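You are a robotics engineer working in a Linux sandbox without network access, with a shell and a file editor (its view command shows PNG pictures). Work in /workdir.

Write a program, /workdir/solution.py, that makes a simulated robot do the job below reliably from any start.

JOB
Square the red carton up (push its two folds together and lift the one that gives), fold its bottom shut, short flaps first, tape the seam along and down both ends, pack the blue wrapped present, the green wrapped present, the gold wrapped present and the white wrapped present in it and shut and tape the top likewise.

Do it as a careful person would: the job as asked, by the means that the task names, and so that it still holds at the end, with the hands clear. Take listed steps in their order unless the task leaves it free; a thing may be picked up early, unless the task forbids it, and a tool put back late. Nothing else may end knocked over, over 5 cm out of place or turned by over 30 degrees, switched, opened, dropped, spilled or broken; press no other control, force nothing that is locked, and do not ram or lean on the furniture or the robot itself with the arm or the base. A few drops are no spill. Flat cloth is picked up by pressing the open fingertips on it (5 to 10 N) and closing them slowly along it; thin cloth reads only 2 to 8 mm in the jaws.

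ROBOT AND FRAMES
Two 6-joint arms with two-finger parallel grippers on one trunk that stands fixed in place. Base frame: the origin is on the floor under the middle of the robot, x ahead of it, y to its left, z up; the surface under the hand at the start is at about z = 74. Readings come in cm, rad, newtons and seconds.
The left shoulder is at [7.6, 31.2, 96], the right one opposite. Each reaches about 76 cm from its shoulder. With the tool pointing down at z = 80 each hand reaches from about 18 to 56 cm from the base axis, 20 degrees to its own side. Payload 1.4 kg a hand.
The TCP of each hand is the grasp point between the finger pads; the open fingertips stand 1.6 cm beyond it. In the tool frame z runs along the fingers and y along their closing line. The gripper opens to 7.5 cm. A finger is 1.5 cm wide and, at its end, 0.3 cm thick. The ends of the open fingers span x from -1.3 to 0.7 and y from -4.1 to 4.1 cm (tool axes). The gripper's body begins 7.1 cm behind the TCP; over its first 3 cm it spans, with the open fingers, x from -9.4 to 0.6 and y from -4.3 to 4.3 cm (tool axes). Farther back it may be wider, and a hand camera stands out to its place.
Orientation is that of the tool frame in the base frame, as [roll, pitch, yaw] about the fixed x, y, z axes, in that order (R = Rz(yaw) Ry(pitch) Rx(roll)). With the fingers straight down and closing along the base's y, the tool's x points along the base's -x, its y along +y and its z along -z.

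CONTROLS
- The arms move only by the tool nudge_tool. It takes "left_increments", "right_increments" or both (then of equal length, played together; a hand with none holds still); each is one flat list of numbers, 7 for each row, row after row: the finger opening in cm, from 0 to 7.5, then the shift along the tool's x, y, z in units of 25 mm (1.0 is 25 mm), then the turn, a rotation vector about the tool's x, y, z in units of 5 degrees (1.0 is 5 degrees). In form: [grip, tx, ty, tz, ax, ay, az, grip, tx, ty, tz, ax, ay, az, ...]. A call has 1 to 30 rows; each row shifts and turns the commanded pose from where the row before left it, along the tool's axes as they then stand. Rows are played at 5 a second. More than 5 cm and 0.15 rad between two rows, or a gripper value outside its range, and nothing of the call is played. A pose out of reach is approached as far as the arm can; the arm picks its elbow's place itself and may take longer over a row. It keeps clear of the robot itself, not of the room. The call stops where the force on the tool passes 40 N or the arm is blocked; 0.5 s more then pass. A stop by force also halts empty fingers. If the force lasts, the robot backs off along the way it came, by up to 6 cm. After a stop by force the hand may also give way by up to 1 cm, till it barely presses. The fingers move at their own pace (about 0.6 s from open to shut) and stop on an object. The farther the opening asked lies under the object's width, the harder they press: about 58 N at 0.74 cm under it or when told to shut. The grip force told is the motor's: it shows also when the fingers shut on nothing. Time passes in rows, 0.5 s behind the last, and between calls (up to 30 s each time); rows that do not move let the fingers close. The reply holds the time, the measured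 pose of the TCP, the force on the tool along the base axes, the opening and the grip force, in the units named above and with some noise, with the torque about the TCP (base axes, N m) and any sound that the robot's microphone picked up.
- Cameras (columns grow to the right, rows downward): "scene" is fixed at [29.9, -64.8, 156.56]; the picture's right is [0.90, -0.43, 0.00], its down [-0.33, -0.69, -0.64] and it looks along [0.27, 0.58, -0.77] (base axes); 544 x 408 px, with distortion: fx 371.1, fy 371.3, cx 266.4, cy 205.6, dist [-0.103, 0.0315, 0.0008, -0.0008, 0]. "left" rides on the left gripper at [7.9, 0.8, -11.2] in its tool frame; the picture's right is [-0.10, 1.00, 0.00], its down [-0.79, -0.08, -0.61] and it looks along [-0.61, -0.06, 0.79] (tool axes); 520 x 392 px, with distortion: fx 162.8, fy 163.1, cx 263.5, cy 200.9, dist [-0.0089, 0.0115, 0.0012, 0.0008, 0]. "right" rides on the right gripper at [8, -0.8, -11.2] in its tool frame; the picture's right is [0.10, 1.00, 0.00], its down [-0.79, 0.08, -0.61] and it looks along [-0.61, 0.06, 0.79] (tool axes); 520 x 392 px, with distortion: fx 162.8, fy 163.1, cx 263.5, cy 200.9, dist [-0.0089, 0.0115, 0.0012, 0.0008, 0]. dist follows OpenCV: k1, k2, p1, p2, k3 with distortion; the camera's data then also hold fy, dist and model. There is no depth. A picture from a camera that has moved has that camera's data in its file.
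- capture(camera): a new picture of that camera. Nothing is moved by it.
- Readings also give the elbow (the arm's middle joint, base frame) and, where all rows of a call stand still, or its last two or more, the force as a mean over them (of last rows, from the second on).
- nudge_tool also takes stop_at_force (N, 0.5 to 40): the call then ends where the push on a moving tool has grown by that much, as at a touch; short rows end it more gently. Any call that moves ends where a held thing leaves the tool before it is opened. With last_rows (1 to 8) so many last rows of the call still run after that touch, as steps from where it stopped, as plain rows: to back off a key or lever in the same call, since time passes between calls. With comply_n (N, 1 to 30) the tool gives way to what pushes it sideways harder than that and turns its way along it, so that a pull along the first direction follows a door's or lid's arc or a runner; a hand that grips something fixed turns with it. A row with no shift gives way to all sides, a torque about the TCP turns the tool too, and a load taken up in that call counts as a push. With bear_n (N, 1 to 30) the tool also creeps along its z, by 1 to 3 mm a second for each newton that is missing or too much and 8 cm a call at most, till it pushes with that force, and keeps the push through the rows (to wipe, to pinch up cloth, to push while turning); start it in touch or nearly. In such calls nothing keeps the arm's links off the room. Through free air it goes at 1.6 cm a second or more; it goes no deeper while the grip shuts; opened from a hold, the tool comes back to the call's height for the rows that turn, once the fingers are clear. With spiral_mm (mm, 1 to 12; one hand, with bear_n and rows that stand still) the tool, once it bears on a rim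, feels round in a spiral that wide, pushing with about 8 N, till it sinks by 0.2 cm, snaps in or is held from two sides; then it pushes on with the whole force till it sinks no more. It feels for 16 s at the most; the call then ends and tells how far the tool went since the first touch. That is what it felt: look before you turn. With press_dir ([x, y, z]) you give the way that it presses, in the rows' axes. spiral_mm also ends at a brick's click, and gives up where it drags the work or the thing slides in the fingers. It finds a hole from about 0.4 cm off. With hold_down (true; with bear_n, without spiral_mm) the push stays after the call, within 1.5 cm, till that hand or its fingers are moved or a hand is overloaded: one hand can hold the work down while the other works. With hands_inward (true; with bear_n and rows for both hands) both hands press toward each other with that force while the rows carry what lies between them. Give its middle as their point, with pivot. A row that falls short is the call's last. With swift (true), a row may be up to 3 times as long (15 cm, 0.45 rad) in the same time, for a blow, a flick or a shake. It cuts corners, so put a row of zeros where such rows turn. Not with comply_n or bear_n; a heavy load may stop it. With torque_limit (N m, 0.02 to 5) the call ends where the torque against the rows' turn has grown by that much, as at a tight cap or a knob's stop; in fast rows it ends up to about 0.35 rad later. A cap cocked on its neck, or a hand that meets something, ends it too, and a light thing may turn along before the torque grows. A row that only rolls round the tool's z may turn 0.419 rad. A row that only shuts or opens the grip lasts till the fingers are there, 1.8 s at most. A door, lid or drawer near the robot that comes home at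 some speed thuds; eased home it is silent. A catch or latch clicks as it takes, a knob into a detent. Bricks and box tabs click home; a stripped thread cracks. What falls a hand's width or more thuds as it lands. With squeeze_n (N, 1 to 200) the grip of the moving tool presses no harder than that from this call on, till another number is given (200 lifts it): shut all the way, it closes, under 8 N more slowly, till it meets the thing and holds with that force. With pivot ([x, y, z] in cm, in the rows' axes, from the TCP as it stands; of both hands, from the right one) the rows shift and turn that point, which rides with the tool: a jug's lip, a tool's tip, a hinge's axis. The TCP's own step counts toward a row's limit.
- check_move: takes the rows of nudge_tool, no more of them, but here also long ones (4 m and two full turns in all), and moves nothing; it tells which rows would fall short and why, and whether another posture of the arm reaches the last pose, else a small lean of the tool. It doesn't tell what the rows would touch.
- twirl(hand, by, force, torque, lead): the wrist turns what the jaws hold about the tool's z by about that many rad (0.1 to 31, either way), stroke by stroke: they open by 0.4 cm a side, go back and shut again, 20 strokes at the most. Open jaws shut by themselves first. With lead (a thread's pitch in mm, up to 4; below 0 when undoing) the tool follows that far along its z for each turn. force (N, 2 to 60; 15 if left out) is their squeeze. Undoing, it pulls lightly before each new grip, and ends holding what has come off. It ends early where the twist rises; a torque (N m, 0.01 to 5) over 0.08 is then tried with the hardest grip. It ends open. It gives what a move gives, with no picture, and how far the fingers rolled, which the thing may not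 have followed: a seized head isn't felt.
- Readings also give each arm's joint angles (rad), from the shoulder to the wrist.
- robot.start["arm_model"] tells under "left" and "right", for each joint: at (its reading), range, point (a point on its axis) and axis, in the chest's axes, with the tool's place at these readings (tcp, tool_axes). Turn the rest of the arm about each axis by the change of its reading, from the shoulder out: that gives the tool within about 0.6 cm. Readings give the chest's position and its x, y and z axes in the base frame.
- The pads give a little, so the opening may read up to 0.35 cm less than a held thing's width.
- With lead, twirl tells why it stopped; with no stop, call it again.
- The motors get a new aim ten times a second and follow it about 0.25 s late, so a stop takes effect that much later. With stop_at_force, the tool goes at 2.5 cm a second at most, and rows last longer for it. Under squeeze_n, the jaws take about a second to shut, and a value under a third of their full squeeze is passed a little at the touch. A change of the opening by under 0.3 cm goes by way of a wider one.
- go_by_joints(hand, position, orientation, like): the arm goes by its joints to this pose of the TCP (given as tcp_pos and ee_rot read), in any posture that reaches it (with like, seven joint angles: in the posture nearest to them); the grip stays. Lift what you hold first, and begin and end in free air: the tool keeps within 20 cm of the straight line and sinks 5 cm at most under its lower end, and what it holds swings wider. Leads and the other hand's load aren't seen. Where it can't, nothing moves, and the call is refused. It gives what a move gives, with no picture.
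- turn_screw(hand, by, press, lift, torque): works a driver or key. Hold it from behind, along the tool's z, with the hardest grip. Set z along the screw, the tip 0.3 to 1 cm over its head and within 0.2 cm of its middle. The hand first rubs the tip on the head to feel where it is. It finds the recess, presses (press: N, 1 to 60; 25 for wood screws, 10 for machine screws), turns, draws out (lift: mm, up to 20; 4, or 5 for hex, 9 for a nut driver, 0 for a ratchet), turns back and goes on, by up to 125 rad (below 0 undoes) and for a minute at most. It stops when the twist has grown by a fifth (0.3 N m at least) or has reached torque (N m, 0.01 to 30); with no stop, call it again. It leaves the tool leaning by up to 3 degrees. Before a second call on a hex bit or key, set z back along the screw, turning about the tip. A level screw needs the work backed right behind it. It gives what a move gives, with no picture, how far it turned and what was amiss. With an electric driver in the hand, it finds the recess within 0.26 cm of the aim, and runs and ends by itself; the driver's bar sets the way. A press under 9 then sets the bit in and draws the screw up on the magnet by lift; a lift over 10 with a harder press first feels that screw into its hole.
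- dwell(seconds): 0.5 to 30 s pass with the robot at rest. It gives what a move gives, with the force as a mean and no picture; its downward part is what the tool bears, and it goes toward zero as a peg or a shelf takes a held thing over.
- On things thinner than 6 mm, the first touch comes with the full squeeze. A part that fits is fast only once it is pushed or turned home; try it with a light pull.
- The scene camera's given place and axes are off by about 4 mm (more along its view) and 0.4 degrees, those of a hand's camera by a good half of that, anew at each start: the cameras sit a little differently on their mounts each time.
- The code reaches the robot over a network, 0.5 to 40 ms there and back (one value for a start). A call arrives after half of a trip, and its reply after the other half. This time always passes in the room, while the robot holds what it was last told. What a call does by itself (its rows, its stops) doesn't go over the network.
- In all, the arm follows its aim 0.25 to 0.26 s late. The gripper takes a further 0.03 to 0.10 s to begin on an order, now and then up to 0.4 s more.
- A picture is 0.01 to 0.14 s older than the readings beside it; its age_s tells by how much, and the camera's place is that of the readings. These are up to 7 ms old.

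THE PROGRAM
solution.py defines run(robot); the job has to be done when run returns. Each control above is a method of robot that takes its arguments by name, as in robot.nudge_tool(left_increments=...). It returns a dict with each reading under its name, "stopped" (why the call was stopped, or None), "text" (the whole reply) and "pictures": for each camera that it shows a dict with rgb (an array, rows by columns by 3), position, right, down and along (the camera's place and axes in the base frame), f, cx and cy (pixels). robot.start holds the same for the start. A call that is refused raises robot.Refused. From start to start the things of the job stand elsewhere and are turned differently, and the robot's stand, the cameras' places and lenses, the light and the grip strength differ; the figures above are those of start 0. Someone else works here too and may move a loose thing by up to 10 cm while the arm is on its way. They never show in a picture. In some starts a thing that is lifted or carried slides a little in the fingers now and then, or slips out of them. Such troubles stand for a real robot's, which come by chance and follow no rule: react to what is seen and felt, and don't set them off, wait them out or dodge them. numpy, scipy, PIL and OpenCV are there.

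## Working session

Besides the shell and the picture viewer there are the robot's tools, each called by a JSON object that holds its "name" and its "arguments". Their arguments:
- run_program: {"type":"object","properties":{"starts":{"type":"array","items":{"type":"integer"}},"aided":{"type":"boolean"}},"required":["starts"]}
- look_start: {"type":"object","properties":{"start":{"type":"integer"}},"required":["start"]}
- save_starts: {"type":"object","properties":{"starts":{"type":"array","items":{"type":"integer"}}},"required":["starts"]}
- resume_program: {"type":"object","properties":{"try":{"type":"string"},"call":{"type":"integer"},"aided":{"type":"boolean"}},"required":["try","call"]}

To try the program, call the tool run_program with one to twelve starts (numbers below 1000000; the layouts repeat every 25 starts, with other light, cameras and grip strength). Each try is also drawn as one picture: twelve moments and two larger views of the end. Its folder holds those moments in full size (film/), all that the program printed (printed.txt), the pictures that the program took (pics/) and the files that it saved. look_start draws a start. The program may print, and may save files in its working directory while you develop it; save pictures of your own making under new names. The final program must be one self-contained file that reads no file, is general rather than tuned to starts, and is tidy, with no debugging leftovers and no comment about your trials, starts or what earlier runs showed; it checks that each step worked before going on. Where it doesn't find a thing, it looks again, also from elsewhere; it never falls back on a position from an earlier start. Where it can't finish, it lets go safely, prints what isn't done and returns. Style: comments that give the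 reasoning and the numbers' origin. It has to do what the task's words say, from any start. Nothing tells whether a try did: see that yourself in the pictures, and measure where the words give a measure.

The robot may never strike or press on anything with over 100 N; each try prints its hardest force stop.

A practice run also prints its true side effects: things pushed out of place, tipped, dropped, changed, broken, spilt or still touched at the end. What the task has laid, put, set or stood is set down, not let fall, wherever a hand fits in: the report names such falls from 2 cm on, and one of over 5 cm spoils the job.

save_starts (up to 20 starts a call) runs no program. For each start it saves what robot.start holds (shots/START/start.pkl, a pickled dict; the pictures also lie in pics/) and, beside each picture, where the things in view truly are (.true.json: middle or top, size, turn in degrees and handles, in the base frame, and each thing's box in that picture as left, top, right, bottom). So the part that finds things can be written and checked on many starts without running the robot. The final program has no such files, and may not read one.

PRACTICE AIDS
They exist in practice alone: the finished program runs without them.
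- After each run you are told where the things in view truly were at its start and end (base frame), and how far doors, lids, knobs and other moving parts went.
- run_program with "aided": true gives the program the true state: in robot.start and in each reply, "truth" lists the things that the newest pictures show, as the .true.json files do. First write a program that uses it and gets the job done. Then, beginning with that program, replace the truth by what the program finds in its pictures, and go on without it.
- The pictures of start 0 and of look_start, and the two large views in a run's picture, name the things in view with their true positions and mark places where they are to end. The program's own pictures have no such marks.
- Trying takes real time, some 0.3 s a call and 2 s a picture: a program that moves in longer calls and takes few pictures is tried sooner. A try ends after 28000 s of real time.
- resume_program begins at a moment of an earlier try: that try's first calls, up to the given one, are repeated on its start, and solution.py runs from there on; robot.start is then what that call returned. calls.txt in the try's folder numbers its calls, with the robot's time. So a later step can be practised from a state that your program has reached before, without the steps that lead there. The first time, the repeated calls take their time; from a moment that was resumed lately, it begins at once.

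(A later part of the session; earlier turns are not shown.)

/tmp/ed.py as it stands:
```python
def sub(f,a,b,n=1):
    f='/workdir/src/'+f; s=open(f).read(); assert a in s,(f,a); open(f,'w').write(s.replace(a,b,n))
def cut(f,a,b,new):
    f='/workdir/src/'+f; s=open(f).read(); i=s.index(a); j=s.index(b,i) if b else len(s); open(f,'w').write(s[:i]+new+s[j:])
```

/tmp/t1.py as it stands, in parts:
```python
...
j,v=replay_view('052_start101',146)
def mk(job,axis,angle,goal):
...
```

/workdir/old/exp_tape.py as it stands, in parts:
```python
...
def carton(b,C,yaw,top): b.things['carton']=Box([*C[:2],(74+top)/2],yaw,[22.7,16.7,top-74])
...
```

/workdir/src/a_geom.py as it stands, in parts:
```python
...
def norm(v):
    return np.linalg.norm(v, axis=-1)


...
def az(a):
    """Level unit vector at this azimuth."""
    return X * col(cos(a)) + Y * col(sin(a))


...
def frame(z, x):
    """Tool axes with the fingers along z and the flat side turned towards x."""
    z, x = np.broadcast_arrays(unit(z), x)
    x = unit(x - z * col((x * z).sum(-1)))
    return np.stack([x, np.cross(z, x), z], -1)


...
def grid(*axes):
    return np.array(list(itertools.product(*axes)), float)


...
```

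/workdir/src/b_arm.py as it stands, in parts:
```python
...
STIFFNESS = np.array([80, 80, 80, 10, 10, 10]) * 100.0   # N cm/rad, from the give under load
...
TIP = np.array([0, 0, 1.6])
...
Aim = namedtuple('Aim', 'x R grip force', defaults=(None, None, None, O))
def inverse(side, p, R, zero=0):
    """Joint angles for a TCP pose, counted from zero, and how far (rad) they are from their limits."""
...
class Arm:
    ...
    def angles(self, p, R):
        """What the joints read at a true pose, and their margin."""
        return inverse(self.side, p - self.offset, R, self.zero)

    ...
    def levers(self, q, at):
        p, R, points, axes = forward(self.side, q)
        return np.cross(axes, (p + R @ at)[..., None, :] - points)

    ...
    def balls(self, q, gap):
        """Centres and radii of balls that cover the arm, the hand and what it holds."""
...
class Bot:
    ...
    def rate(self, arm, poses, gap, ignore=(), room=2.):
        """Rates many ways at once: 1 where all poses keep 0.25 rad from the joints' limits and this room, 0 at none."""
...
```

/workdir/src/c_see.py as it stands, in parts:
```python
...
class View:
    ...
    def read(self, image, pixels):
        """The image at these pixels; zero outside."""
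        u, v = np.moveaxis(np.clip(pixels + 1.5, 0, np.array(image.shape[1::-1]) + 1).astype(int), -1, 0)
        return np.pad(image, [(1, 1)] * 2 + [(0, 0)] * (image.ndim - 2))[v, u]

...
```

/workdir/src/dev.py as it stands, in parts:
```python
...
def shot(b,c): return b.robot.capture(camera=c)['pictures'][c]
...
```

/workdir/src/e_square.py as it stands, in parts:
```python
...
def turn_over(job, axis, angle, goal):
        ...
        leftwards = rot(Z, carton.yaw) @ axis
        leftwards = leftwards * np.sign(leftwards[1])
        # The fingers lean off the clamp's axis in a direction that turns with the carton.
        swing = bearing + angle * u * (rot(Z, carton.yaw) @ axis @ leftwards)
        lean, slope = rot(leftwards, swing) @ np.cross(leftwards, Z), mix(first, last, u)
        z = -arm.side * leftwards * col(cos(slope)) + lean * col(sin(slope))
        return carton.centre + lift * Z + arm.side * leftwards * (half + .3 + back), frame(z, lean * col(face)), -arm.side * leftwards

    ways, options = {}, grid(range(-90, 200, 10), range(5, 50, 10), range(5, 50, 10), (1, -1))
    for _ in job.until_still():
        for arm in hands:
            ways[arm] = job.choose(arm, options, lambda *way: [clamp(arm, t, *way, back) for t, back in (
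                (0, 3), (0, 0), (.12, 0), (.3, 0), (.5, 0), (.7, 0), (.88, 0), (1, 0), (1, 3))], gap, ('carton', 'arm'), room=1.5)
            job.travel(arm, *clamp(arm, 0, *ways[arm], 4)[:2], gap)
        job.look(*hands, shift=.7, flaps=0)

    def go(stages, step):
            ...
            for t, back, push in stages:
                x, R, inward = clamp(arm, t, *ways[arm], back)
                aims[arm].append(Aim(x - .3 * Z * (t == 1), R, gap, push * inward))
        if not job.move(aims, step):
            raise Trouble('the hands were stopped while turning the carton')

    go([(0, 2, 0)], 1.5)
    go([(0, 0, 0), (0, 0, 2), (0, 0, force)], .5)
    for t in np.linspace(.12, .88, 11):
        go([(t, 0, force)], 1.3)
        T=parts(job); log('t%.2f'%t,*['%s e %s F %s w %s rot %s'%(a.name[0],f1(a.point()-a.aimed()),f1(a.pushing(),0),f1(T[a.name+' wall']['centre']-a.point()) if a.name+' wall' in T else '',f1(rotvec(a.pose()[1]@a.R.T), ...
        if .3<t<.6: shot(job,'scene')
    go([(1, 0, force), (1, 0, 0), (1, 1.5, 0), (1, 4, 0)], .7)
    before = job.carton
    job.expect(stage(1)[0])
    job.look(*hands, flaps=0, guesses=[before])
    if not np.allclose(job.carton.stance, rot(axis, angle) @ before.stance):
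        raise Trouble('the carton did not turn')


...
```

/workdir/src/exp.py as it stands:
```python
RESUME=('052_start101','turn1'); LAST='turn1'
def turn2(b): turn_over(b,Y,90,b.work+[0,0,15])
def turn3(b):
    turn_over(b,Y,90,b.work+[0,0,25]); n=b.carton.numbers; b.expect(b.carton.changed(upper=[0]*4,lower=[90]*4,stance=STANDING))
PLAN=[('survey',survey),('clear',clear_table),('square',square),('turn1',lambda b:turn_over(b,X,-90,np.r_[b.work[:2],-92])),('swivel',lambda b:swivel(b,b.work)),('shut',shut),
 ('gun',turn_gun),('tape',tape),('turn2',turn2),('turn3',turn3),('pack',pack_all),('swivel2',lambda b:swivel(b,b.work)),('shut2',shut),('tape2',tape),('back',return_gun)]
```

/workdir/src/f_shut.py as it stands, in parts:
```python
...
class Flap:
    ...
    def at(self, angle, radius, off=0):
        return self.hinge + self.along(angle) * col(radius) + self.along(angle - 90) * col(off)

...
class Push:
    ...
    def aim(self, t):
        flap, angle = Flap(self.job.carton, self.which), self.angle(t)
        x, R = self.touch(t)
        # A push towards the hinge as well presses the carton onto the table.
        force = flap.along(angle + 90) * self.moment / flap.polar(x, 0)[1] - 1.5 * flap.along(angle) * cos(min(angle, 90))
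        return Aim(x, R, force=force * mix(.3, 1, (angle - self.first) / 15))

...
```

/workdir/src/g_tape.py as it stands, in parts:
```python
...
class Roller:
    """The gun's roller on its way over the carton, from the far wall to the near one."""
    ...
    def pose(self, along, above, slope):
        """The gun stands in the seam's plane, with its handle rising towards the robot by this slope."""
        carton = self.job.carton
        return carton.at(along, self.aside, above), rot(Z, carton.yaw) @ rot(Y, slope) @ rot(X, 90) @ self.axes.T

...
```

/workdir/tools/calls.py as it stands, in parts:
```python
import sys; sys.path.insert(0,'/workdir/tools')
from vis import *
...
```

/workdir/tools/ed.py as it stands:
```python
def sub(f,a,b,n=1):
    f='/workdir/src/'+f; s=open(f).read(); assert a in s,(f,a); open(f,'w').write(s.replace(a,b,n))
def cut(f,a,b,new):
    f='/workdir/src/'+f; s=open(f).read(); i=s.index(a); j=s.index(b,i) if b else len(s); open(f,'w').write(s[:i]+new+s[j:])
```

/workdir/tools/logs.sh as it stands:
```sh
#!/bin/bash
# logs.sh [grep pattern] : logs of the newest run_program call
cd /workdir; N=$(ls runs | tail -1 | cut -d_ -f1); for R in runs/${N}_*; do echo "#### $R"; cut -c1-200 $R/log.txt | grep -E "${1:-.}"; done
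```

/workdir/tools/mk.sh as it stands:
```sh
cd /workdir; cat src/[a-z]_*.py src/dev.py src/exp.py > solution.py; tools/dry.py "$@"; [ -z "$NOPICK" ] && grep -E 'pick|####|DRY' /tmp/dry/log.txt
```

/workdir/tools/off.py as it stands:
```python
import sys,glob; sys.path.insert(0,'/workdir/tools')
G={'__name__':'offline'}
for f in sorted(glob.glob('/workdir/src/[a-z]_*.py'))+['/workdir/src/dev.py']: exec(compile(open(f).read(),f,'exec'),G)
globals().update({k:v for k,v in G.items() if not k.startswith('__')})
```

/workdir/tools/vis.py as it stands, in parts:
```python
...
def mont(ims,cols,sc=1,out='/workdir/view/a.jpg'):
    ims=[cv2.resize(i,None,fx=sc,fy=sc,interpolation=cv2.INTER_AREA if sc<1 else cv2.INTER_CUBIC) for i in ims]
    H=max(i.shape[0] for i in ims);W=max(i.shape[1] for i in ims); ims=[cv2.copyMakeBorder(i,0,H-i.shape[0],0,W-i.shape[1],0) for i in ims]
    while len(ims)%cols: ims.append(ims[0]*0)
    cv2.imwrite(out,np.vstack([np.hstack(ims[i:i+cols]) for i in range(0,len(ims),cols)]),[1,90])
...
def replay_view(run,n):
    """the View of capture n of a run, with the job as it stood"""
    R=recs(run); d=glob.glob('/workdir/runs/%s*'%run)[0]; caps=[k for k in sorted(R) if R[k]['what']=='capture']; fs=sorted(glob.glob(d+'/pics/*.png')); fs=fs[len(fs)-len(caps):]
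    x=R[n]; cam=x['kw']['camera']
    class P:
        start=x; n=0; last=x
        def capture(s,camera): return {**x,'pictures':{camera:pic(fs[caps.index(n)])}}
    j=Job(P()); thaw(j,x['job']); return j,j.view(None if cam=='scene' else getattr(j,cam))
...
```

View /workdir/view/a.jpg

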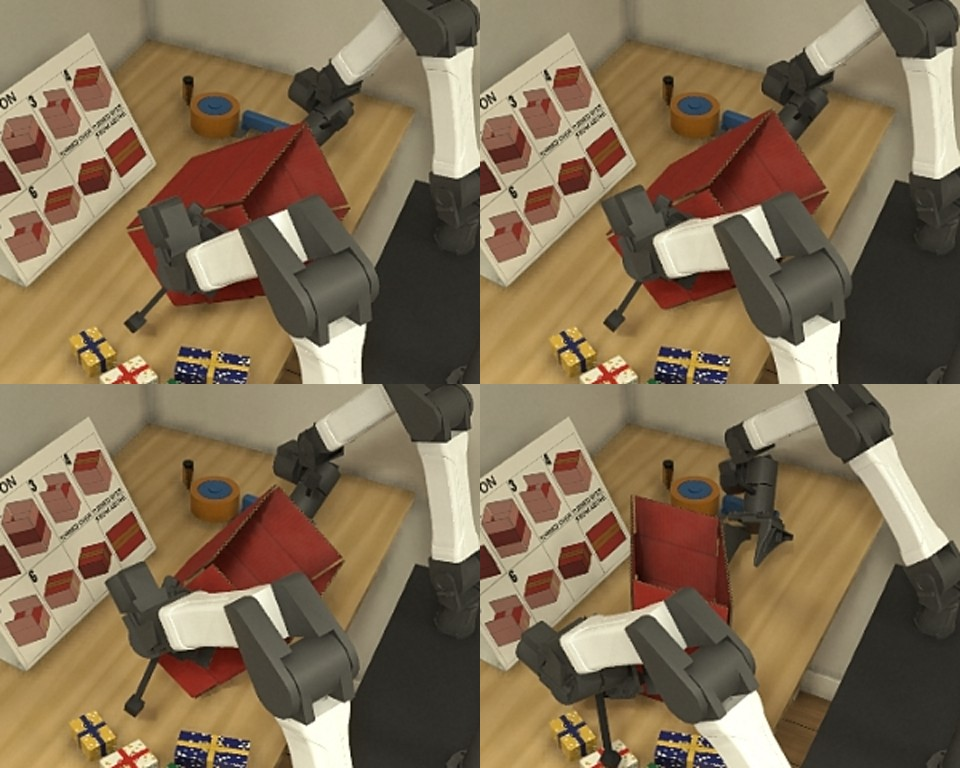

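```bash
cd /workdir && python3 - <<'E'
import sys; sys.path.insert(0,'/workdir/tools')
from ed import *
sub('e_square.py',"    for t in np.linspace(.12, .88, 11):\n","    go([(t, 0, force) for t in np.linspace(.12, .73, 9)], 1.3)\n    for t in np.linspace(.76, .88, 9):\n")
sub('e_square.py',"        if .3<t<.6: shot(job,'scene')\n","        if t>.8: shot(job,'scene'); shot(job,'right')\n")
E
tools/mk.sh >/dev/null
```

```text
(no output)
```

{"name": "resume_program", "arguments": {"try": "052_start101", "call": 140, "aided": true}}

```text
start 101: the program ran to its end; ended at 275 s after 35 calls; force stops 0; side effects: none; picture: runs/054_start101/film.png
truly, at the start (base frame, cm): red carton middle [49.6, -23.3, 74.2], turned -78.0 degrees; wrapped present middle [36.0, 3.9, 75.9], turned -14.0 degrees; red carton inside top [45.2, -24.3, 82.3], turned -78.0 degrees; wrapped present middle [36.9, 16.5, 76.0], turned -100.0 degrees; wrapped present middle [53.6, 11.4, 75.7], turned 150.0 degrees; wrapped present middle [49.3, 0.7, 76.0], turned 114.0 degrees; red carton left bottom flap middle [40.4, -22.2, 74.8], turned to 0.0 degrees (shut 90.0, open 0.0); red carton front bottom flap middle [40.7, -25.2, 74.2], turned to 0.0 degrees (shut 90.0, open 0.0); red carton left wall middle [49.0, -20.4, 74.8], turned to 2.0 degrees (shut 90.0, open 0.0); red carton back bottom flap middle [44.0, -40.9, 75.1], turned to 0.0 degrees (shut 90.0, open 0.0); red carton left top flap middle [57.5, -18.6, 74.8], turned to 0.0 degrees (shut 90.0, open 0.0); red carton back wall middle [52.9, -39.0, 75.1], turned to 178.0 degrees (shut 90.0, open 0.0); red carton front top flap middle [58.5, -21.5, 74.2], turned to 0.0 degrees (shut 90.0, open 0.0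); kettle switch middle [63.8, 51.3, 85.8], turned to 0.0 degrees (shut 0.0, open 14.0); red carton back top flap middle [61.8, -37.1, 75.1], turned to 0.0 degrees (shut 90.0, open 0.0)
truly, at the end (base frame, cm): red carton middle [38.9, -13.5, 87.1], turned -61.0 degrees; wrapped present middle [34.2, 6.4, 75.9], turned 15.0 degrees; wrapped present middle [36.9, 16.5, 76.0], turned -100.0 degrees; wrapped present middle [53.6, 11.4, 75.7], turned 150.0 degrees; wrapped present middle [44.9, 14.6, 76.0], turned -118.0 degrees; red carton left wall middle [41.6, -3.2, 87.1], turned to 63.9 degrees (shut 90.0, open 0.0); red carton left bottom flap middle [41.6, -3.2, 95.9], turned to 0.3 degrees (shut 90.0, open 0.0); red carton left top flap middle [41.6, -3.2, 78.4], turned to 0.0 degrees (shut 90.0, open 0.0); red carton right wall middle [52.4, -22.8, 87.1], turned to 63.9 degrees (shut 90.0, open 0.0); red carton right bottom flap middle [52.4, -22.8, 95.9], turned to -0.0 degrees (shut 90.0, open 0.0); red carton right top flap middle [52.4, -22.8, 78.4], turned to -0.1 degrees (shut 90.0, open 0.0); red carton front bottom flap middle [38.9, -13.5, 96.3], turned to 0.0 degrees (shut 90.0, open 0.0); red carton front top flap middle [38.9, -13.5, 78.0], turned to 0.1 degrees (shut 90.0, open 0.0); red carton back wall middle [55.2, -12.4, 87.1], turned to 116.1 degrees (shut 90.0, open 0.0); red carton back bottom flap middle [55.2, -12.4, 96.3], turned to 0.0 degrees (shut 90.0, open 0.0); red carton back top flap middle [55.1, -12.5, 78.0], turned to 0.5 degrees (shut 90.0, open 0.0)
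truly, parts that move: red carton left bottom flap turns from 90 (shut) to 0 (open) degrees: 0 at the start, 0 to 0.3 on the way, 0.3 at the end; red carton front bottom flap turns from 90 (shut) to 0 (open) degrees: 0 at the start, 0 to 0 on the way, 0 at the end; red carton left wall turns from 90 (shut) to 0 (open) degrees: 2 at the start, 2 to 92.3 on the way, 63.9 at the end; red carton back bottom flap turns from 90 (shut) to 0 (open) degrees: 0 at the start, 0 to 0 on the way, 0 at the end; red carton left top flap turns from 90 (shut) to 0 (open) degrees: 0 at the start, 0 to 0 on the way, 0 at the end; red carton back wall turns from 90 (shut) to 0 (open) degrees: 178 at the start, 87.7 to 178 on the way, 116.1 at the end; red carton front top flap turns from 90 (shut) to 0 (open) degrees: 0 at the start, 0 to 0.4 on the way, 0.1 at the end; kettle switch turns from 0 (shut) to 14 (open) degrees: 0 at the start, 0 to 0 on the way, 0 at the end
```

```bash
cd /workdir && tools/logs.sh
```

```text
#### runs/054_start101
== turn1 140 t238
   pick turn_over left 1.00 [30. 35. 25.  1.]
   pick turn_over right 0.29 [20. 25. 45. -1.]
146 see 39.4,-15.4,82.3/-100 r93 f0,0,0,0 q0.81 l -0.4,0.1,0.7,-0.4,-2.9,-1.4 r -0.2,0.2,-0.4,-1.3,-3.3,0.5 T 38.8,-15.1,82.3/-99 r92  
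t0.76 l e -0.0,-0.2,-0.1 F -1,-6,1 w -0.5,-0.1,0.7 rot -0,-1,-0 r e 0.0,0.0,-0.2 F -0,8,1 w -0.1,0.5,0.5 rot -1,-1,0 T 40.8,-13.4,91.2/-92 r89 
t0.78 l e 0.0,-0.2,0.0 F -1,-7,0 w -0.5,-0.2,0.8 rot -0,-1,-0 r e -0.0,0.0,-0.2 F -0,7,1 w -0.1,0.5,0.4 rot -0,-1,0 T 41.0,-13.2,91.1/-92 r89 
t0.79 l e 0.1,-0.2,0.0 F -1,-7,0 w -0.4,-0.2,0.7 rot -0,-1,-0 r e 0.0,0.0,-0.3 F -1,7,1 w 0.1,0.6,-0.5 rot -1,-1,-0 T 41.1,-13.2,90.3/-92 r88 
t0.81 l e -0.2,-0.7,0.0 F -1,-5,1 w -0.5,-0.2,0.7 rot -0,-0,-1 r e -0.1,0.5,-0.0 F -0,5,1 w 6.4,0.5,-2.2 rot 0,0,0 T 44.2,-13.2,89.4/-74 r68 
t0.82 l e -0.6,-1.9,1.0 F -0,-1,1 w -0.4,-0.2,-0.5 rot -3,-1,-3 r e -0.3,1.6,0.8 F -0,1,1 w 10.9,0.3,-4.0 rot 3,1,0 T 46.1,-13.2,88.7/-61 r54 
t0.83 l e -0.6,-1.9,1.0 F -1,-0,1 w -0.5,-0.3,-0.9 rot -3,-2,-3 r e -0.2,1.8,1.0 F -0,1,1 w 11.2,0.2,-3.9 rot 3,1,0 T 46.4,-13.2,88.4/-59 r53 
t0.85 l e -0.8,-2.0,1.0 F -0,0,1 w -0.5,-0.5,-1.1 rot -4,-2,-3 r e -0.1,1.9,1.0 F -1,0,1 w 11.5,0.1,-3.5 rot 4,0,-0 T 46.4,-13.2,88.2/-58 r53 
t0.86 l e -0.8,-2.1,1.1 F -0,0,1 w -0.5,-0.3,-1.3 rot -4,-2,-3 r e -0.1,1.9,1.3 F -1,0,0 w 11.4,0.0,-3.6 rot 4,1,-0 T 46.5,-13.2,88.1/-57 r53 
t0.88 l e -0.7,-2.1,1.1 F -0,0,1 w -0.6,-0.3,-1.4 rot -3,-2,-3 r e -0.0,2.0,1.5 F -1,0,-0 w 11.3,-0.0,-3.5 rot 4,0,-1 T 46.5,-13.1,87.9/-57 r52 
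174 see 46.6,-12.4,87.0/-62 r79 f0,0,0,0 q0.43 l 0.3,0.1,-0.3,-1.3,-3.3,-0.9 r -1.1,0.6,0.3,1.7,-1.4,2.7 T 47.0,-12.9,87.1/-61 r64  4s
TROUBLE the carton is not as expected
```

```bash
cd /workdir && cat > /tmp/t2.py <<'E'
exec(open('/tmp/t1.py').read().split("if __name__")[0])
now=j.carton.numbers[:3]
for smax in (45,35,30):
  opts=grid(range(-90,200,10),np.linspace(5,smax,5),np.linspace(5,smax,5),(1,-1))
  for goal in ([41.5,-13,-92],[43,-10,-95],[39,-13,-92],[37,-13,-92],[39,-10,-92],[39,-10,-85],[39,-10,-100],[39,-13,-105],[41,-13,-105],[41,-7,-92]):
    stage,clamp=mk(j,X,-90,np.array(goal,float)); out=[]
    for arm in (j.left,j.right):
        s=j.rate(arm,[clamp(arm,t,*opts.T,back) for t,back in ((0,3),(0,0),(.12,0),(.3,0),(.5,0),(.7,0),(.88,0),(1,0),(1,3))],6,('carton','arm'),1.5)
        out.append('%s %.2f %s'%(arm.name[0],s.max(),opts[s.argmax()]))
    print(smax,goal,*out)
E
python3 /tmp/t2.py
```

```text
45 [41.5, -13, -92] l 1.00 [30. 35. 25.  1.] r 0.29 [20. 25. 45. -1.]
45 [43, -10, -95] l 0.97 [30. 35. 25.  1.] r 0.78 [20. 35. 45. -1.]
45 [39, -13, -92] l 1.00 [30. 35. 25.  1.] r 0.52 [20. 35. 45. -1.]
45 [37, -13, -92] l 1.00 [30. 35. 15.  1.] r 0.67 [20. 35. 45. -1.]
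45 [39, -10, -92] l 1.00 [30. 35. 25.  1.] r 0.83 [20. 35. 45. -1.]
45 [39, -10, -85] l 1.00 [30. 35. 15.  1.] r 0.20 [20. 25. 45. -1.]
45 [39, -10, -100] l 0.82 [30. 35. 15.  1.] r 0.91 [30. 35. 35. -1.]
45 [39, -13, -105] l 0.32 [20. 45. 15.  1.] r 0.98 [30. 35. 35. -1.]
45 [41, -13, -105] l 0.32 [20. 45. 15.  1.] r 0.88 [30. 35. 35. -1.]
45 [41, -7, -92] l 1.00 [30. 35. 25.  1.] r 0.83 [20. 35. 35. -1.]
35 [41.5, -13, -92] l 1.00 [30. 35. 20.  1.] r 0.23 [10.  27.5 27.5 -1. ]
35 [43, -10, -95] l 1.00 [30. 35. 20.  1.] r 0.72 [20. 35. 35. -1.]
35 [39, -13, -92] l 1.00 [30. 35. 20.  1.] r 0.35 [20. 20. 35. -1.]
35 [37, -13, -92] l 1.00 [30. 35. 20.  1.] r 0.50 [20.  27.5 35.  -1. ]
35 [39, -10, -92] l 1.00 [30. 35. 20.  1.] r 0.72 [20. 35. 35. -1.]
35 [39, -10, -85] l 1.00 [30.  35.  12.5  1. ] r 0.23 [10.  27.5 27.5 -1. ]
35 [39, -10, -100] l 0.73 [30.  27.5 20.   1. ] r 0.91 [30. 35. 35. -1.]
35 [39, -13, -105] l 0.24 [30. 20.  5.  1.] r 0.98 [30. 35. 35. -1.]
35 [41, -13, -105] l 0.18 [20.  20.  12.5  1. ] r 0.88 [30. 35. 35. -1.]
35 [41, -7, -92] l 1.00 [30. 35. 20.  1.] r 0.83 [20.  35.  27.5 -1. ]
30 [41.5, -13, -92] l 1.00 [40.   30.   23.75  1.  ] r 0.32 [10. 30. 30. -1.]
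30 [43, -10, -95] l 0.89 [30.  30.  17.5  1. ] r 0.61 [20. 30. 30. -1.]
30 [39, -13, -92] l 1.00 [40.   30.   23.75  1.  ] r 0.32 [10.   30.   23.75 -1.  ]
30 [37, -13, -92] l 1.00 [40.   30.   23.75  1.  ] r 0.38 [20.   23.75 30.   -1.  ]
30 [39, -10, -92] l 1.00 [40.   30.   23.75  1.  ] r 0.61 [20. 30. 30. -1.]
30 [39, -10, -85] l 1.00 [40.   30.   23.75  1.  ] r 0.32 [10. 30. 30. -1.]
30 [39, -10, -100] l 0.88 [30.  30.  17.5  1. ] r 0.91 [30. 30. 30. -1.]
30 [39, -13, -105] l 0.24 [30.   23.75 11.25  1.  ] r 0.91 [30.   30.   23.75 -1.  ]
30 [41, -13, -105] l 0.17 [20.   23.75 11.25  1.  ] r 0.89 [30. 30. 30. -1.]
30 [41, -7, -92] l 0.89 [30.  30.  17.5  1. ] r 0.61 [20.   30.   23.75 -1.  ]
```

```bash
cd /workdir && python3 - <<'E'
import sys; sys.path.insert(0,'/workdir/tools')
from ed import *
sub('e_square.py',"    go([(t, 0, force) for t in np.linspace(.12, .73, 9)], 1.3)\n    for t in np.linspace(.76, .88, 9):\n","    for t in np.linspace(.12, .88, 11):\n")
sub('e_square.py',"        if t>.8: shot(job,'scene'); shot(job,'right')\n","")
sub('e_square.py',"range(5, 50, 10), range(5, 50, 10), (1, -1))","range(6, 31, 6), range(6, 31, 6), (1, -1))")
sub('exp.py',"np.r_[b.work[:2],-92]","np.r_[b.work[0]-1.5,-11,-98]")
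sub('exp.py',"LAST='turn1'","LAST='tape'")
E
tools/mk.sh | head -12
```

```text
resume at call 140
dry ok sim 237 cpu 4.6
   pick turn_over left 0.89 [30. 30. 18.  1.]
   pick turn_over right 0.61 [20. 30. 18. -1.]
   pick swivel right 1.00 [ 0. 50. -1.  1. -1.]
DRY why [m0.89 carton/ball18 3.9] [m0.91 carton/ball17 2.8] [m1.08 carton/ball18 3.4] [m1.00 carton/ball17 2.3] [m0.86 carton/ball17 0.8] [m0.69 carton/ball18 0.3]
   pick __init__ right 0.32 [80. 30. 70.]
   pick __init__ left 1.00 [ 0. 20. 60.]
   pick lock_short_flaps left 1.00 [12.]
   pick lock_short_flaps right 0.96 [88. 54.]
   pick __init__ right 1.00 [70. 20. 35.]
   pick __init__ left 1.00 [70. 20. 35.]
```

{"name": "resume_program", "arguments": {"try": "052_start101", "call": 140, "aided": true}}

```text
start 101: the program ran to its end; ended at 514 s after 144 calls; force stops 0; side effects: gift carton front bottom is still touched; gift gun is still touched; picture: runs/055_start101/film.png
truly, at the start (base frame, cm): red carton middle [49.6, -23.3, 74.2], turned -78.0 degrees; wrapped present middle [36.0, 3.9, 75.9], turned -14.0 degrees; red carton inside top [45.2, -24.3, 82.3], turned -78.0 degrees; wrapped present middle [36.9, 16.5, 76.0], turned -100.0 degrees; wrapped present middle [53.6, 11.4, 75.7], turned 150.0 degrees; wrapped present middle [49.3, 0.7, 76.0], turned 114.0 degrees; red carton left bottom flap middle [40.4, -22.2, 74.8], turned to 0.0 degrees (shut 90.0, open 0.0); red carton front bottom flap middle [40.7, -25.2, 74.2], turned to 0.0 degrees (shut 90.0, open 0.0); red carton left wall middle [49.0, -20.4, 74.8], turned to 2.0 degrees (shut 90.0, open 0.0); red carton back bottom flap middle [44.0, -40.9, 75.1], turned to 0.0 degrees (shut 90.0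, open 0.0); red carton left top flap middle [57.5, -18.6, 74.8], turned to 0.0 degrees (shut 90.0, open 0.0); red carton back wall middle [52.9, -39.0, 75.1], turned to 178.0 degrees (shut 90.0, open 0.0); red carton front top flap middle [58.5, -21.5, 74.2], turned to 0.0 degrees (shut 90.0, open 0.0); kettle switch middle [63.8, 51.3, 85.8], turned to 0.0 degrees (shut 0.0, open 14.0); red carton back top flap middle [61.8, -37.1, 75.1], turned to 0.0 degrees (shut 90.0, open 0.0)
truly, at the end (base frame, cm): red carton middle [43.9, -4.9, 87.1], turned 147.0 degrees; wrapped present middle [34.2, 6.4, 75.9], turned 15.0 degrees; red carton inside top [39.5, -11.8, 91.6], turned 147.0 degrees; wrapped present middle [36.9, 16.5, 76.0], turned -100.0 degrees; wrapped present middle [53.6, 11.4, 75.7], turned 150.0 degrees; wrapped present middle [44.9, 14.6, 76.0], turned -118.0 degrees; red carton right bottom flap middle [33.5, -7.9, 91.8], turned to 90.0 degrees (shut 90.0, open 0.0); blue tape gun middle [45.6, -16.3, 108.3], turned -38.0 degrees; red carton back bottom flap middle [37.3, -15.2, 92.2], turned to 90.3 degrees (shut 90.0, open 0.0); red carton front bottom flap middle [41.7, -8.3, 92.2], turned to 90.3 degrees (shut 90.0, open 0.0); red carton right wall middle [30.1, -5.7, 87.1], turned to 89.9 degrees (shut 90.0, open 0.0); red carton back wall middle [35.1, -18.7, 87.1], turned to 90.1 degrees (shut 90.0, open 0.0); red carton right top flap middle [30.1, -5.7, 78.4], turned to -0.1 degrees (shut 90.0, open 0.0); red carton left wall middle [48.9, -17.8, 87.1], turned to 89.9 degrees (shut 90.0, open 0.0); red carton front top flap middle [43.8, -5.0, 78.0], turned to 1.9 degrees (shut 90.0, open 0.0)
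truly, parts that move: red carton left bottom flap turns from 90 (shut) to 0 (open) degrees: 0 at the start, 0 to 127.4 on the way, 90 at the end; red carton front bottom flap turns from 90 (shut) to 0 (open) degrees: 0 at the start, 0 to 90.3 on the way, 90.3 at the end; red carton left wall turns from 90 (shut) to 0 (open) degrees: 2 at the start, 2 to 94.9 on the way, 89.9 at the end; red carton back bottom flap turns from 90 (shut) to 0 (open) degrees: 0 at the start, 0 to 90.3 on the way, 90.3 at the end; red carton left top flap turns from 90 (shut) to 0 (open) degrees: 0 at the start, 0 to 0 on the way, 0 at the end; red carton back wall turns from 90 (shut) to 0 (open) degrees: 178 at the start, 85.1 to 178 on the way, 90.1 at the end; red carton front top flap turns from 90 (shut) to 0 (open) degrees: 0 at the start, 0 to 7.3 on the way, 1.9 at the end; kettle switch turns from 0 (shut) to 14 (open) degrees: 0 at the start, 0 to 0 on the way, 0 at the end
```

```bash
cd /workdir && tools/logs.sh
```

```text
#### runs/055_start101
== turn1 140 t238
   pick turn_over left 0.89 [30. 30. 18.  1.]
   pick turn_over right 0.61 [20. 30. 18. -1.]
146 see 39.3,-15.4,82.3/-100 r93 f0,0,0,0 q0.80 l -0.5,0.2,0.7,-0.4,-3.0,-1.4 r -0.3,0.2,-0.4,-1.4,-2.9,0.8 T 38.8,-15.1,82.3/-99 r92  
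t0.12 l e -0.1,-0.0,-0.5 F -2,-6,1 w -0.4,-0.1,-0.3 rot 0,1,-0 r e -0.0,0.0,-0.3 F -3,7,-2 w -0.2,0.7,-0.0 rot 0,1,-0 T 38.9,-15.1,83.8/-99 r88 
t0.20 l e -0.4,0.1,-1.0 F -3,-5,2 w -0.5,-0.1,-0.2 rot 1,1,0 r e -0.1,0.1,-0.2 F -4,6,-1 w -0.4,0.7,-0.1 rot 0,1,-1 T 38.7,-14.6,85.5/-99 r87 
t0.27 l e -0.3,0.1,-1.1 F -3,-4,3 w -0.6,-0.2,-0.1 rot 1,1,0 r e 0.0,0.1,-0.2 F -6,5,-0 w -0.4,0.7,-0.0 rot 0,1,-1 T 38.8,-14.1,87.3/-98 r87 
t0.35 l e -0.4,-0.0,-1.1 F -3,-4,3 w -0.6,-0.1,0.0 rot 1,1,0 r e -0.0,0.0,-0.2 F -3,6,1 w -0.5,0.7,0.1 rot -0,1,-1 T 38.8,-13.8,88.8/-99 r88 
t0.42 l e -0.3,-0.1,-0.8 F -2,-5,2 w -0.6,-0.1,0.2 rot 1,1,-0 r e -0.0,0.0,-0.1 F -0,7,0 w -0.6,0.7,0.3 rot -0,1,-0 T 38.9,-13.4,90.2/-98 r88 
t0.50 l e -0.2,-0.1,-0.3 F -2,-7,1 w -0.5,-0.1,0.3 rot 0,-0,-0 r e -0.0,0.0,-0.1 F -2,7,1 w -0.6,0.7,0.4 rot -0,-0,-0 T 39.0,-12.9,91.2/-99 r90 
t0.58 l e -0.2,-0.2,-0.3 F -2,-6,1 w -0.6,-0.1,0.4 rot 0,-0,-0 r e -0.0,-0.0,-0.3 F -1,7,1 w -0.5,0.7,0.4 rot -1,-0,-0 T 39.0,-12.6,91.6/-99 r90 
t0.65 l e -0.2,-0.2,-0.1 F -2,-6,1 w -0.5,-0.1,0.5 rot 0,-0,-0 r e -0.1,-0.0,-0.3 F -0,8,1 w -0.5,0.6,0.6 rot -1,-1,0 T 39.1,-12.2,91.7/-99 r91 
t0.73 l e -0.2,-0.2,-0.1 F -2,-6,1 w -0.4,-0.1,0.5 rot 0,-1,-0 r e -0.1,0.0,-0.3 F -1,7,2 w -0.4,0.6,0.6 rot -1,-1,0 T 39.3,-11.8,91.4/-98 r91 
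t0.80 l e -0.1,-0.3,0.0 F -2,-6,1 w -0.3,-0.1,0.6 rot -0,-1,-0 r e -0.2,-0.0,-0.3 F -0,8,2 w -0.3,0.6,0.7 rot -1,-1,0 T 39.4,-11.4,90.7/-99 r91 
t0.88 l e 0.0,-0.3,-0.2 F -3,-5,1 w -0.3,-0.0,0.5 rot -0,-1,0 r e -0.2,0.1,-0.3 F -0,7,2 w -0.2,0.6,0.8 rot -1,-1,0 T 39.7,-10.9,89.5/-99 r92 
163 see 40.0,-10.9,87.0/-99 r92 f0,0,0,0 q0.76 l 0.2,0.2,0.2,-1.8,-3.7,-0.3 r -0.4,0.1,0.2,0.5,-3.7,0.5 T 39.6,-10.8,87.1/-98 r91  
== swivel 163 t270
   pick swivel right 1.00 [ 0. 50. -1.  1. -1.]
167 see 39.5,-9.9,87.0/-98 r90 f0,-0,2,-0 q0.67 r 0.6,-0.1,-0.4,-0.3,-2.3,2.5 T 39.6,-10.8,87.1/-98 r91  
175 see 40.0,-11.9,87.0/-34 r92 f3,-0,2,-0 q0.58 r -0.4,-0.4,-0.3,-2.6,2.2,2.4 T 40.1,-12.4,87.1/146 r94  
== shut 175 t296
   pick __init__ right 0.42 [90. 30. 50.]
   pick __init__ left 0.94 [ 0. 20. 60.]
180 see 40.5,-12.2,87.0/-33 r94 f1,-0,0,-1 q0.78 l -0.7,-0.2,0.5,-0.3,-1.2,-1.7 r 0.5,-0.4,-0.5,-1.9,-2.3,1.9 T 40.1,-12.4,87.1/146 r94  
      r th -0 got 5 r 6.2 M 27/4
      l th -0 got 0 r 6.5 M 27/3
182 T 40.0,-12.3,87.1/146 r92 
      r th 17 got 27 r 5.6 M 27/16
      l th 18 got 17 r 6.4 M 27/28
183 T 40.0,-12.4,87.1/146 r90 lb19 rb15
      r th 39 got 34 r 5.5 M 23/23
      l th 39 got 40 r 6.3 M 28/30
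184 T 40.0,-12.5,87.1/146 r91 lb28 rb38
      r th 61 got 45 r 5.3 M 24/31
      l th 61 got 63 r 6.1 M 30/26
185 T 40.0,-12.4,87.1/147 r90 lb41 rb63
      r th 61 got 60 r 5.4 M 35/29
      l th 61 got 63 r 6.0 M 25/22
186 T 39.9,-12.4,87.1/147 r91 lb56 rb64
      r th 83 got 82 r 5.0 M 29/23
      l th 83 got 81 r 5.8 M 23/25
187 T 39.9,-12.4,87.1/147 r91 lb81 rb83
      r th 105 got 104 r 4.9 M 23/21
      l th 105 got 110 r 5.3 M 25/20
188 T 39.9,-12.4,87.1/147 r91 lb104 rb112
      r th 127 got 115 r 4.7 M 23/39
      l th 127 got 135 r 5.3 M 23/18
189 T 40.0,-12.2,87.1/147 r91 bb7 ft3 lb114 rb135
      r th 127 got 128 r 4.1 M 43/37
      l th 127 got 134 r 5.3 M 23/18
190 T 40.0,-12.1,87.1/147 r91 bb8 ft3 lb126 rb135
   pick lock_short_flaps left 1.00 [12.]
   pick lock_short_flaps right 0.96 [88. 54.]
197 see 40.0,-11.5,87.0/-33 r90 f1,80,0,78 q0.54 l -0.7,0.1,0.4,0.0,-1.7,-1.1 r 0.6,-0.6,-0.3,-1.5,-1.5,2.9 T 39.8,-11.9,87.1/147 r88 lb77 rb83 2s
201 pressed -0.3,0.0,-0.3 T 39.8,-11.9,87.1/147 r88 lb99 rb101
204 pinch 20 -0.1,-0.1,-0.0 -1.6,1.0,0.0 T 39.8,-12.1,87.2/147 r88 fb18 lb100 rb101
205 pinch 30 -0.1,-0.2,0.1 -1.5,0.7,-0.0 T 39.8,-12.1,87.2/147 r88 fb29 lb100 rb102
206 pinch 66 -0.1,-0.4,0.0 -0.7,0.2,-0.4 T 39.8,-12.1,87.1/147 r88 fb66 lb100 rb102
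   pick __init__ right 1.00 [70. 20. 35.]
   pick __init__ left 1.00 [70. 20. 35.]
217 see 39.8,-12.3,87.0/-32 r87 f1,85,37,85 q0.69 l -0.2,0.2,0.3,-1.4,-2.8,-1.0 r 0.3,-0.6,-0.6,-2.9,-1.6,1.3 T 39.6,-12.3,87.1/147 r- fb38 lb88 rb87 2s
      r th 1 got 2 r 6.2 M 36/-21
      l th 39 got 43 r 6.2 M 36/2
219 T 39.6,-12.4,87.1/147 r- bb3 fb42 lb88 rb85
      r th 13 got 14 r 6.2 M 36/13
      l th 46 got 48 r 5.9 M 36/21
220 T 40.0,-12.1,87.1/147 r- bb10 fb49 ft3 lb89 rb85
      r th 33 got 34 r 6.5 M 31/20
      l th 58 got 64 r 5.3 M 36/26
221 T 40.2,-11.6,87.1/147 r- bb24 fb67 ft7 lb89 rb88
      r th 53 got 53 r 6.7 M 31/21
      l th 69 got 72 r 5.2 M 31/27
222 T 40.4,-11.4,87.1/147 r- bb46 fb75 ft7 lb89 rb88
      r th 72 got 71 r 6.5 M 31/16
      l th 81 got 83 r 5.5 M 31/28
223 T 40.2,-11.6,87.1/147 r- bb68 fb84 ft6 lb90 rb89
      r th 92 got 90 r 5.6 M 31/29
      l th 92 got 90 r 5.4 M 31/32
224 T 40.1,-11.9,87.1/147 r- bb90 fb90 ft4 lb90 rb90
229 see 40.3,-11.9,87.0/-32 r88 f52,85,55,85 q0.77 l -0.2,0.1,0.3,-1.6,-2.8,-1.2 r 0.2,-0.6,-0.5,-2.8,-1.7,2.0 T 40.0,-11.9,87.1/147 r- bb53 fb56 rb88 
== gun 229 t438
   pick fetching right 1.00 [30.]
   pick gun_stand right 1.00 [ 38.49 -64.    30.  ]
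   pick take_gun right 1.00 [0.]
235 gun gap 2.19 50.4,-59.2,-4.7 T 50.2,-58.4,76.9/-6 t0 T -/147 r- bb53 fb56 rb88
== tape 241 t458
   pick take_gun right 1.00 [0.]
247 gun gap 2.19 38.2,-64.3,28.4 T 38.2,-64.0,76.9/29 t0 T -/147 r- bb53 fb55 rb88
   pick flatten left 1.00 [-20.  62.]
253 see 39.7,-12.0,87.0/-33 r89 f52,85,55,85 q0.55 l -0.3,-0.4,0.4,-1.1,-1.4,-1.8 T 39.5,-11.9,87.1/148 r89 bb53 fb53 lb88 rb88 
254 flatten -5.8,0.0,5.1 -0.1,0.6,1.1 T 39.5,-11.9,87.1/148 r89 bb53 fb53 lb88 rb88
255 flatten -6.0,0.0,3.8 0.6,-0.4,-2.2 T 39.5,-11.9,87.1/148 r89 bb55 fb56 lb88 rb88
256 flatten -6.0,-0.1,2.2 0.6,-0.4,-6.6 T 39.5,-11.8,87.1/148 r89 bb67 fb72 lb89 rb89
257 flatten -6.1,0.0,0.4 0.2,-0.2,-11.9 T 39.5,-11.8,87.1/147 r90 bb89 fb90 lb90 rb90
258 flatten -6.2,0.0,0.3 0.3,-0.6,-16.3 T 39.5,-11.8,87.1/147 r90 bb89 fb90 lb90 rb90
260 see 39.8,-11.7,87.0/-33 r90 f90,90,90,90 q0.85 l -0.2,-0.6,0.4,-1.7,-1.6,-1.9 T 39.5,-11.8,87.1/147 r- bb89 fb90 rb90 
262 aim 14.8 2.0 g66 at 14.5,0.2,1.6 F -0.3,-0.2,0.9 T h1.0 c0.9 C -0.2,-0.3,0.0
263 aim 14.8 -5.0 g74 at 14.6,-0.1,-4.9 F 0.2,1.3,-0.8 T h0.8 c0.6 C -0.2,-0.3,0.0
264 aim 12.6 -5.0 g74 at 12.4,-0.0,-5.3 F -1.4,-0.1,0.5 T h0.7 c0.6 C -0.2,-0.3,0.0
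265 aim 12.4 -5.0 g74 at 12.2,0.1,-5.3 F -3.4,-0.7,0.8 T h0.8 c0.6 C -0.2,-0.3,0.0
266 aim 12.2 -5.0 g74 at 12.1,0.0,-5.3 F -5.5,-0.6,0.7 T h0.8 c0.5 C -0.2,-0.3,0.0
267 aim 12.1 -3.8 g71 at 12.1,-0.2,-4.3 F -5.7,-0.1,0.7 T h0.7 c0.4 C -0.2,-0.3,0.0
   !! 268 ['heard: rip']
268 aim 12.1 -2.6 g68 at 12.1,0.1,-3.1 F -5.8,-1.2,1.5 T h0.9 c0.6 C -0.2,-0.3,0.0
   !! 269 ['heard: rip']
269 aim 12.1 -1.4 g65 at 12.2,0.2,-1.6 F -5.9,-0.9,1.1 T h0.8 c0.7 C -0.2,-0.3,0.0
270 aim 12.2 -1.0 g63 at 12.4,0.2,-1.1 F -3.2,-0.9,0.8 T h0.8 c0.7 C -0.2,-0.3,0.0
272 aim 12.4 -0.4 g62 at 12.5,0.0,-0.8 F -2.9,-1.6,1.5 T h0.7 c0.5 C -0.2,-0.3,0.0
273 aim 12.4 0.0 g62 at 12.5,-0.1,-0.4 F -2.9,-1.4,1.5 T h0.7 c0.4 C -0.2,-0.3,0.0
274 aim 12.4 0.4 g62 at 12.4,-0.1,-0.1 F -2.8,-1.2,1.5 T h0.7 c0.4 C -0.2,-0.3,0.0
275 aim 12.4 0.8 g62 at 12.2,-0.1,0.2 F -2.5,-1.0,1.3 T h0.7 c0.4 C -0.2,-0.3,0.0
276 aim 12.4 1.2 g62 at 12.0,-0.1,0.5 F -2.2,-1.0,1.3 T h0.7 c0.5 C -0.2,-0.3,0.0
277 aim 12.4 1.6 g62 at 11.6,0.0,0.8 F -1.9,-0.7,0.9 T h0.8 c0.6 C -0.2,-0.3,0.0
278 aim 12.4 2.0 g62 at 11.2,0.1,1.2 F -1.5,-0.6,0.8 T h0.8 c0.6 C -0.2,-0.3,0.0
279 aim 12.4 2.4 g62 at 10.6,0.1,1.3 F -1.1,-0.7,0.8 T h0.8 c0.8 C -0.2,-0.3,0.0
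280 aim 10.6 1.2 g60 at 10.5,0.2,1.1 F -0.2,-0.7,-2.6 T h0.7 c0.6 C -0.2,-0.3,0.0
   !! 281 ['heard: rip']
281 aim 10.6 1.1 g60 at 10.3,0.0,0.9 F -0.6,-0.2,-6.0 T h0.7 c0.6 C -0.2,-0.3,0.0
   !! 282 ['the left forearm leant on something, up to 5 N']
282 aim 9.0 0.9 g60 at 10.1,-0.8,0.9 F -0.2,1.7,-7.8 T h0.1 c-0.3 C -0.2,-0.3,0.0
   !! 283 ['right hand out of reach, approached as far as the arm can: row 1 (row 1: the arm would meet the other arm; sho', 'the left forearm leant on something, up to 6 N']
TROUBLE the gun was stopped
```

```bash
cd /workdir && cp /tmp/e_keep.py src/e_square.py && python3 - <<'E'
import sys; sys.path.insert(0,'/workdir/tools')
from ed import *
sub('e_square.py',"range(5, 50, 10), range(5, 50, 10), (1, -1))","range(6, 31, 6), range(6, 31, 6), (1, -1))")
from vis import *
fs=sorted(glob.glob('runs/055*/pics/*.png'))[-3:]
print(fs); mont([cv2.imread(f) for f in fs]+[cv2.resize(cv2.imread(sorted(glob.glob('runs/055*/film/*'))[-1]),(544,408))],2,1)
E
ls runs/055*/film
```

```text
['runs/055_start101/pics/296_left.png', 'runs/055_start101/pics/306_left.png', 'runs/055_start101/pics/319_scene.png']
00_238s.png
01_251s.png
02_264s.png
03_282s.png
04_307s.png
05_347s.png
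06_381s.png
07_398s.png
08_438s.png
09_484s.png
10_491s.png
11_514s.png
```

View /workdir/view/a.jpg

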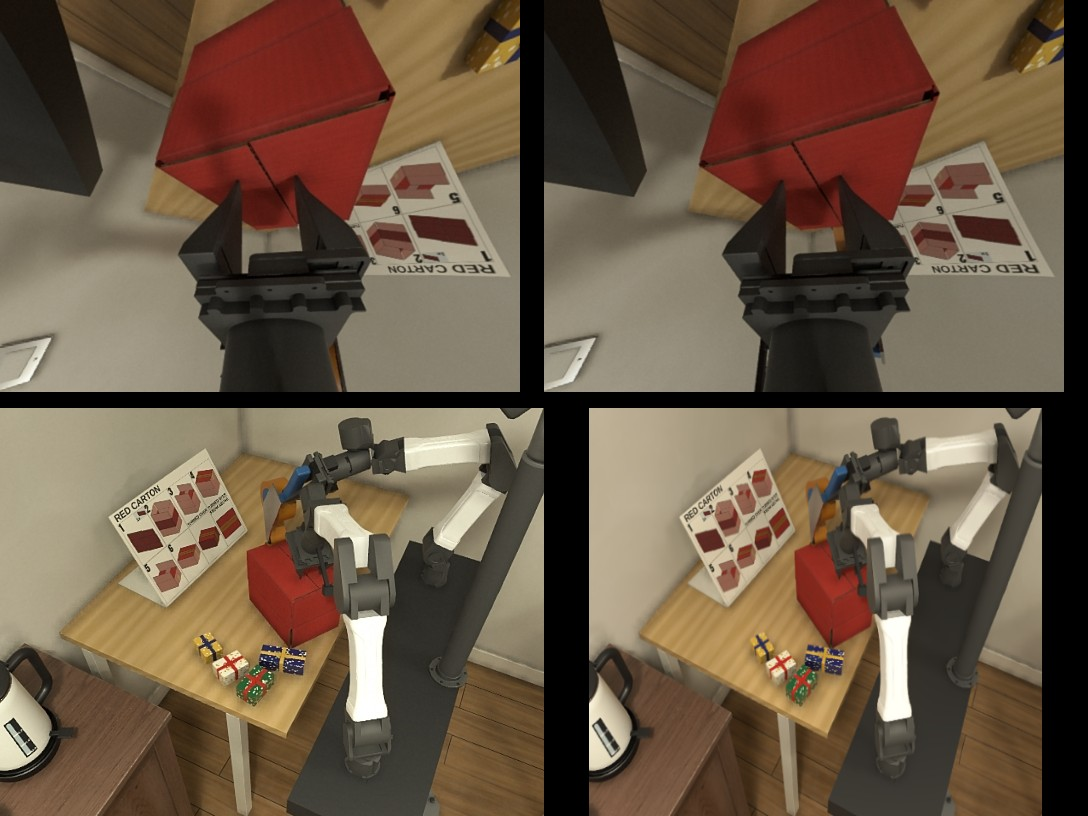

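```bash
cd /workdir && cat > /tmp/t3.py <<'E'
import sys; sys.path.insert(0,'/workdir/tools')
from vis import *
j,v=replay_view('055_start101',260)
ro=Roller(j); r=j.right; l=j.left
def rb(s,slope,above=1.0):
    x,R=ro.pose(s,above,slope); q,m=r.angles(x-R@r.at,R); return r.balls(inverse(r.side,x-R@r.at,R)[0],2.2),m
def press(along,heading,dip,above=.4,across=0):
    z = aim(j.carton.yaw + heading, dip)[..., 2]
    return Aim(j.carton.at(along, across, above), frame(z, np.cross(az(j.carton.yaw + 90 + .7 * heading), z)), 5, -16 * Z)
def cl(a,b): 
    d=norm(a[0][:,None]-b[0])-a[1][:,None]-b[1]; k=np.unravel_index(d.argmin(),d.shape); return '%.1f(%d,%d)'%(d.min(),*k)
P=[(12.5,62),(10,60),(9,60),(6,60),(9,68),(6,68),(6,74)]
print([(p,'%.2f'%rb(*p)[1]) for p in P])
for along,h,d in [(-6,-20,62),(-8,-20,62),(-8,-20,54),(-8,-20,50),(-6,-40,58),(-8,-40,58),(-8,-40,50),(-8,-50,50),(-8,-60,54),(-6,-60,54),(-9,-30,54),(-9,-40,54)]:
    a=press(along,h,d); q=inverse(1,a.x-a.R@TIP,a.R)[0]; B=l.balls(q,5)
    give=np.degrees(abs(l.levers(q,TIP)@a.force)/STIFFNESS).max()
    print(along,h,d,'m%.2f give %.1f'%(l.angles(a.x-a.R@TIP,a.R)[1],give),*[cl(B,rb(*p)[0]) for p in P])
E
python3 /tmp/t3.py
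```

```text
[((12.5, 62), '0.84'), ((10, 60), '0.90'), ((9, 60), '0.88'), ((6, 60), '0.83'), ((9, 68), '0.84'), ((6, 68), '0.91'), ((6, 74), '0.82')]
-6 -20 62 m0.72 give 7.5 3.1(19,8) 0.4(19,6) -0.5(19,6) -2.9(19,20) 2.3(19,6) -0.4(19,6) 1.8(19,6)
-8 -20 62 m0.76 give 7.5 4.7(19,8) 1.9(19,8) 1.2(19,8) -1.4(19,6) 4.2(19,6) 1.4(19,6) 3.6(19,6)
-8 -20 54 m1.00 give 10.6 7.4(19,12) 4.5(19,8) 3.7(19,8) 1.5(19,6) 7.0(19,8) 4.2(19,6) 6.5(19,6)
-8 -20 50 m1.12 give 12.0 8.7(19,12) 5.9(19,8) 5.1(19,8) 2.8(19,19) 8.4(19,8) 5.7(19,6) 8.0(19,6)
-6 -40 58 m0.79 give 8.2 4.1(19,19) 1.3(19,20) 0.5(19,20) -1.7(19,20) 3.5(19,6) 0.9(19,20) 3.1(19,6)
-8 -40 58 m0.83 give 8.2 5.7(19,19) 2.9(19,19) 2.2(19,19) -0.4(19,20) 5.1(19,6) 2.6(19,20) 4.7(19,6)
-8 -40 50 m1.06 give 11.0 8.3(19,19) 5.4(19,19) 4.6(19,19) 2.5(19,20) 8.0(19,6) 5.4(19,20) 7.5(19,6)
-8 -50 50 m0.98 give 9.7 7.7(19,19) 5.0(19,19) 4.4(19,20) 2.2(19,20) 7.3(19,20) 4.8(19,20) 6.8(12,22)
-8 -60 54 m0.76 give 7.0 5.8(19,19) 3.2(19,20) 2.5(19,20) 0.8(19,20) 5.2(19,20) 2.9(19,20) 4.9(19,20)
-6 -60 54 m0.72 give 6.9 4.3(19,20) 1.9(19,20) 1.3(19,20) 0.3(19,20) 3.7(19,20) 1.8(19,20) 3.3(19,0)
-9 -30 54 m1.00 give 10.3 8.3(19,8) 5.3(19,19) 4.4(19,19) 2.1(19,19) 7.8(19,6) 5.1(19,6) 7.2(19,6)
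-9 -40 54 m0.96 give 9.7 7.9(19,19) 4.9(19,19) 4.1(19,19) 1.9(19,20) 7.4(19,6) 4.9(19,20) 6.9(19,6)
```

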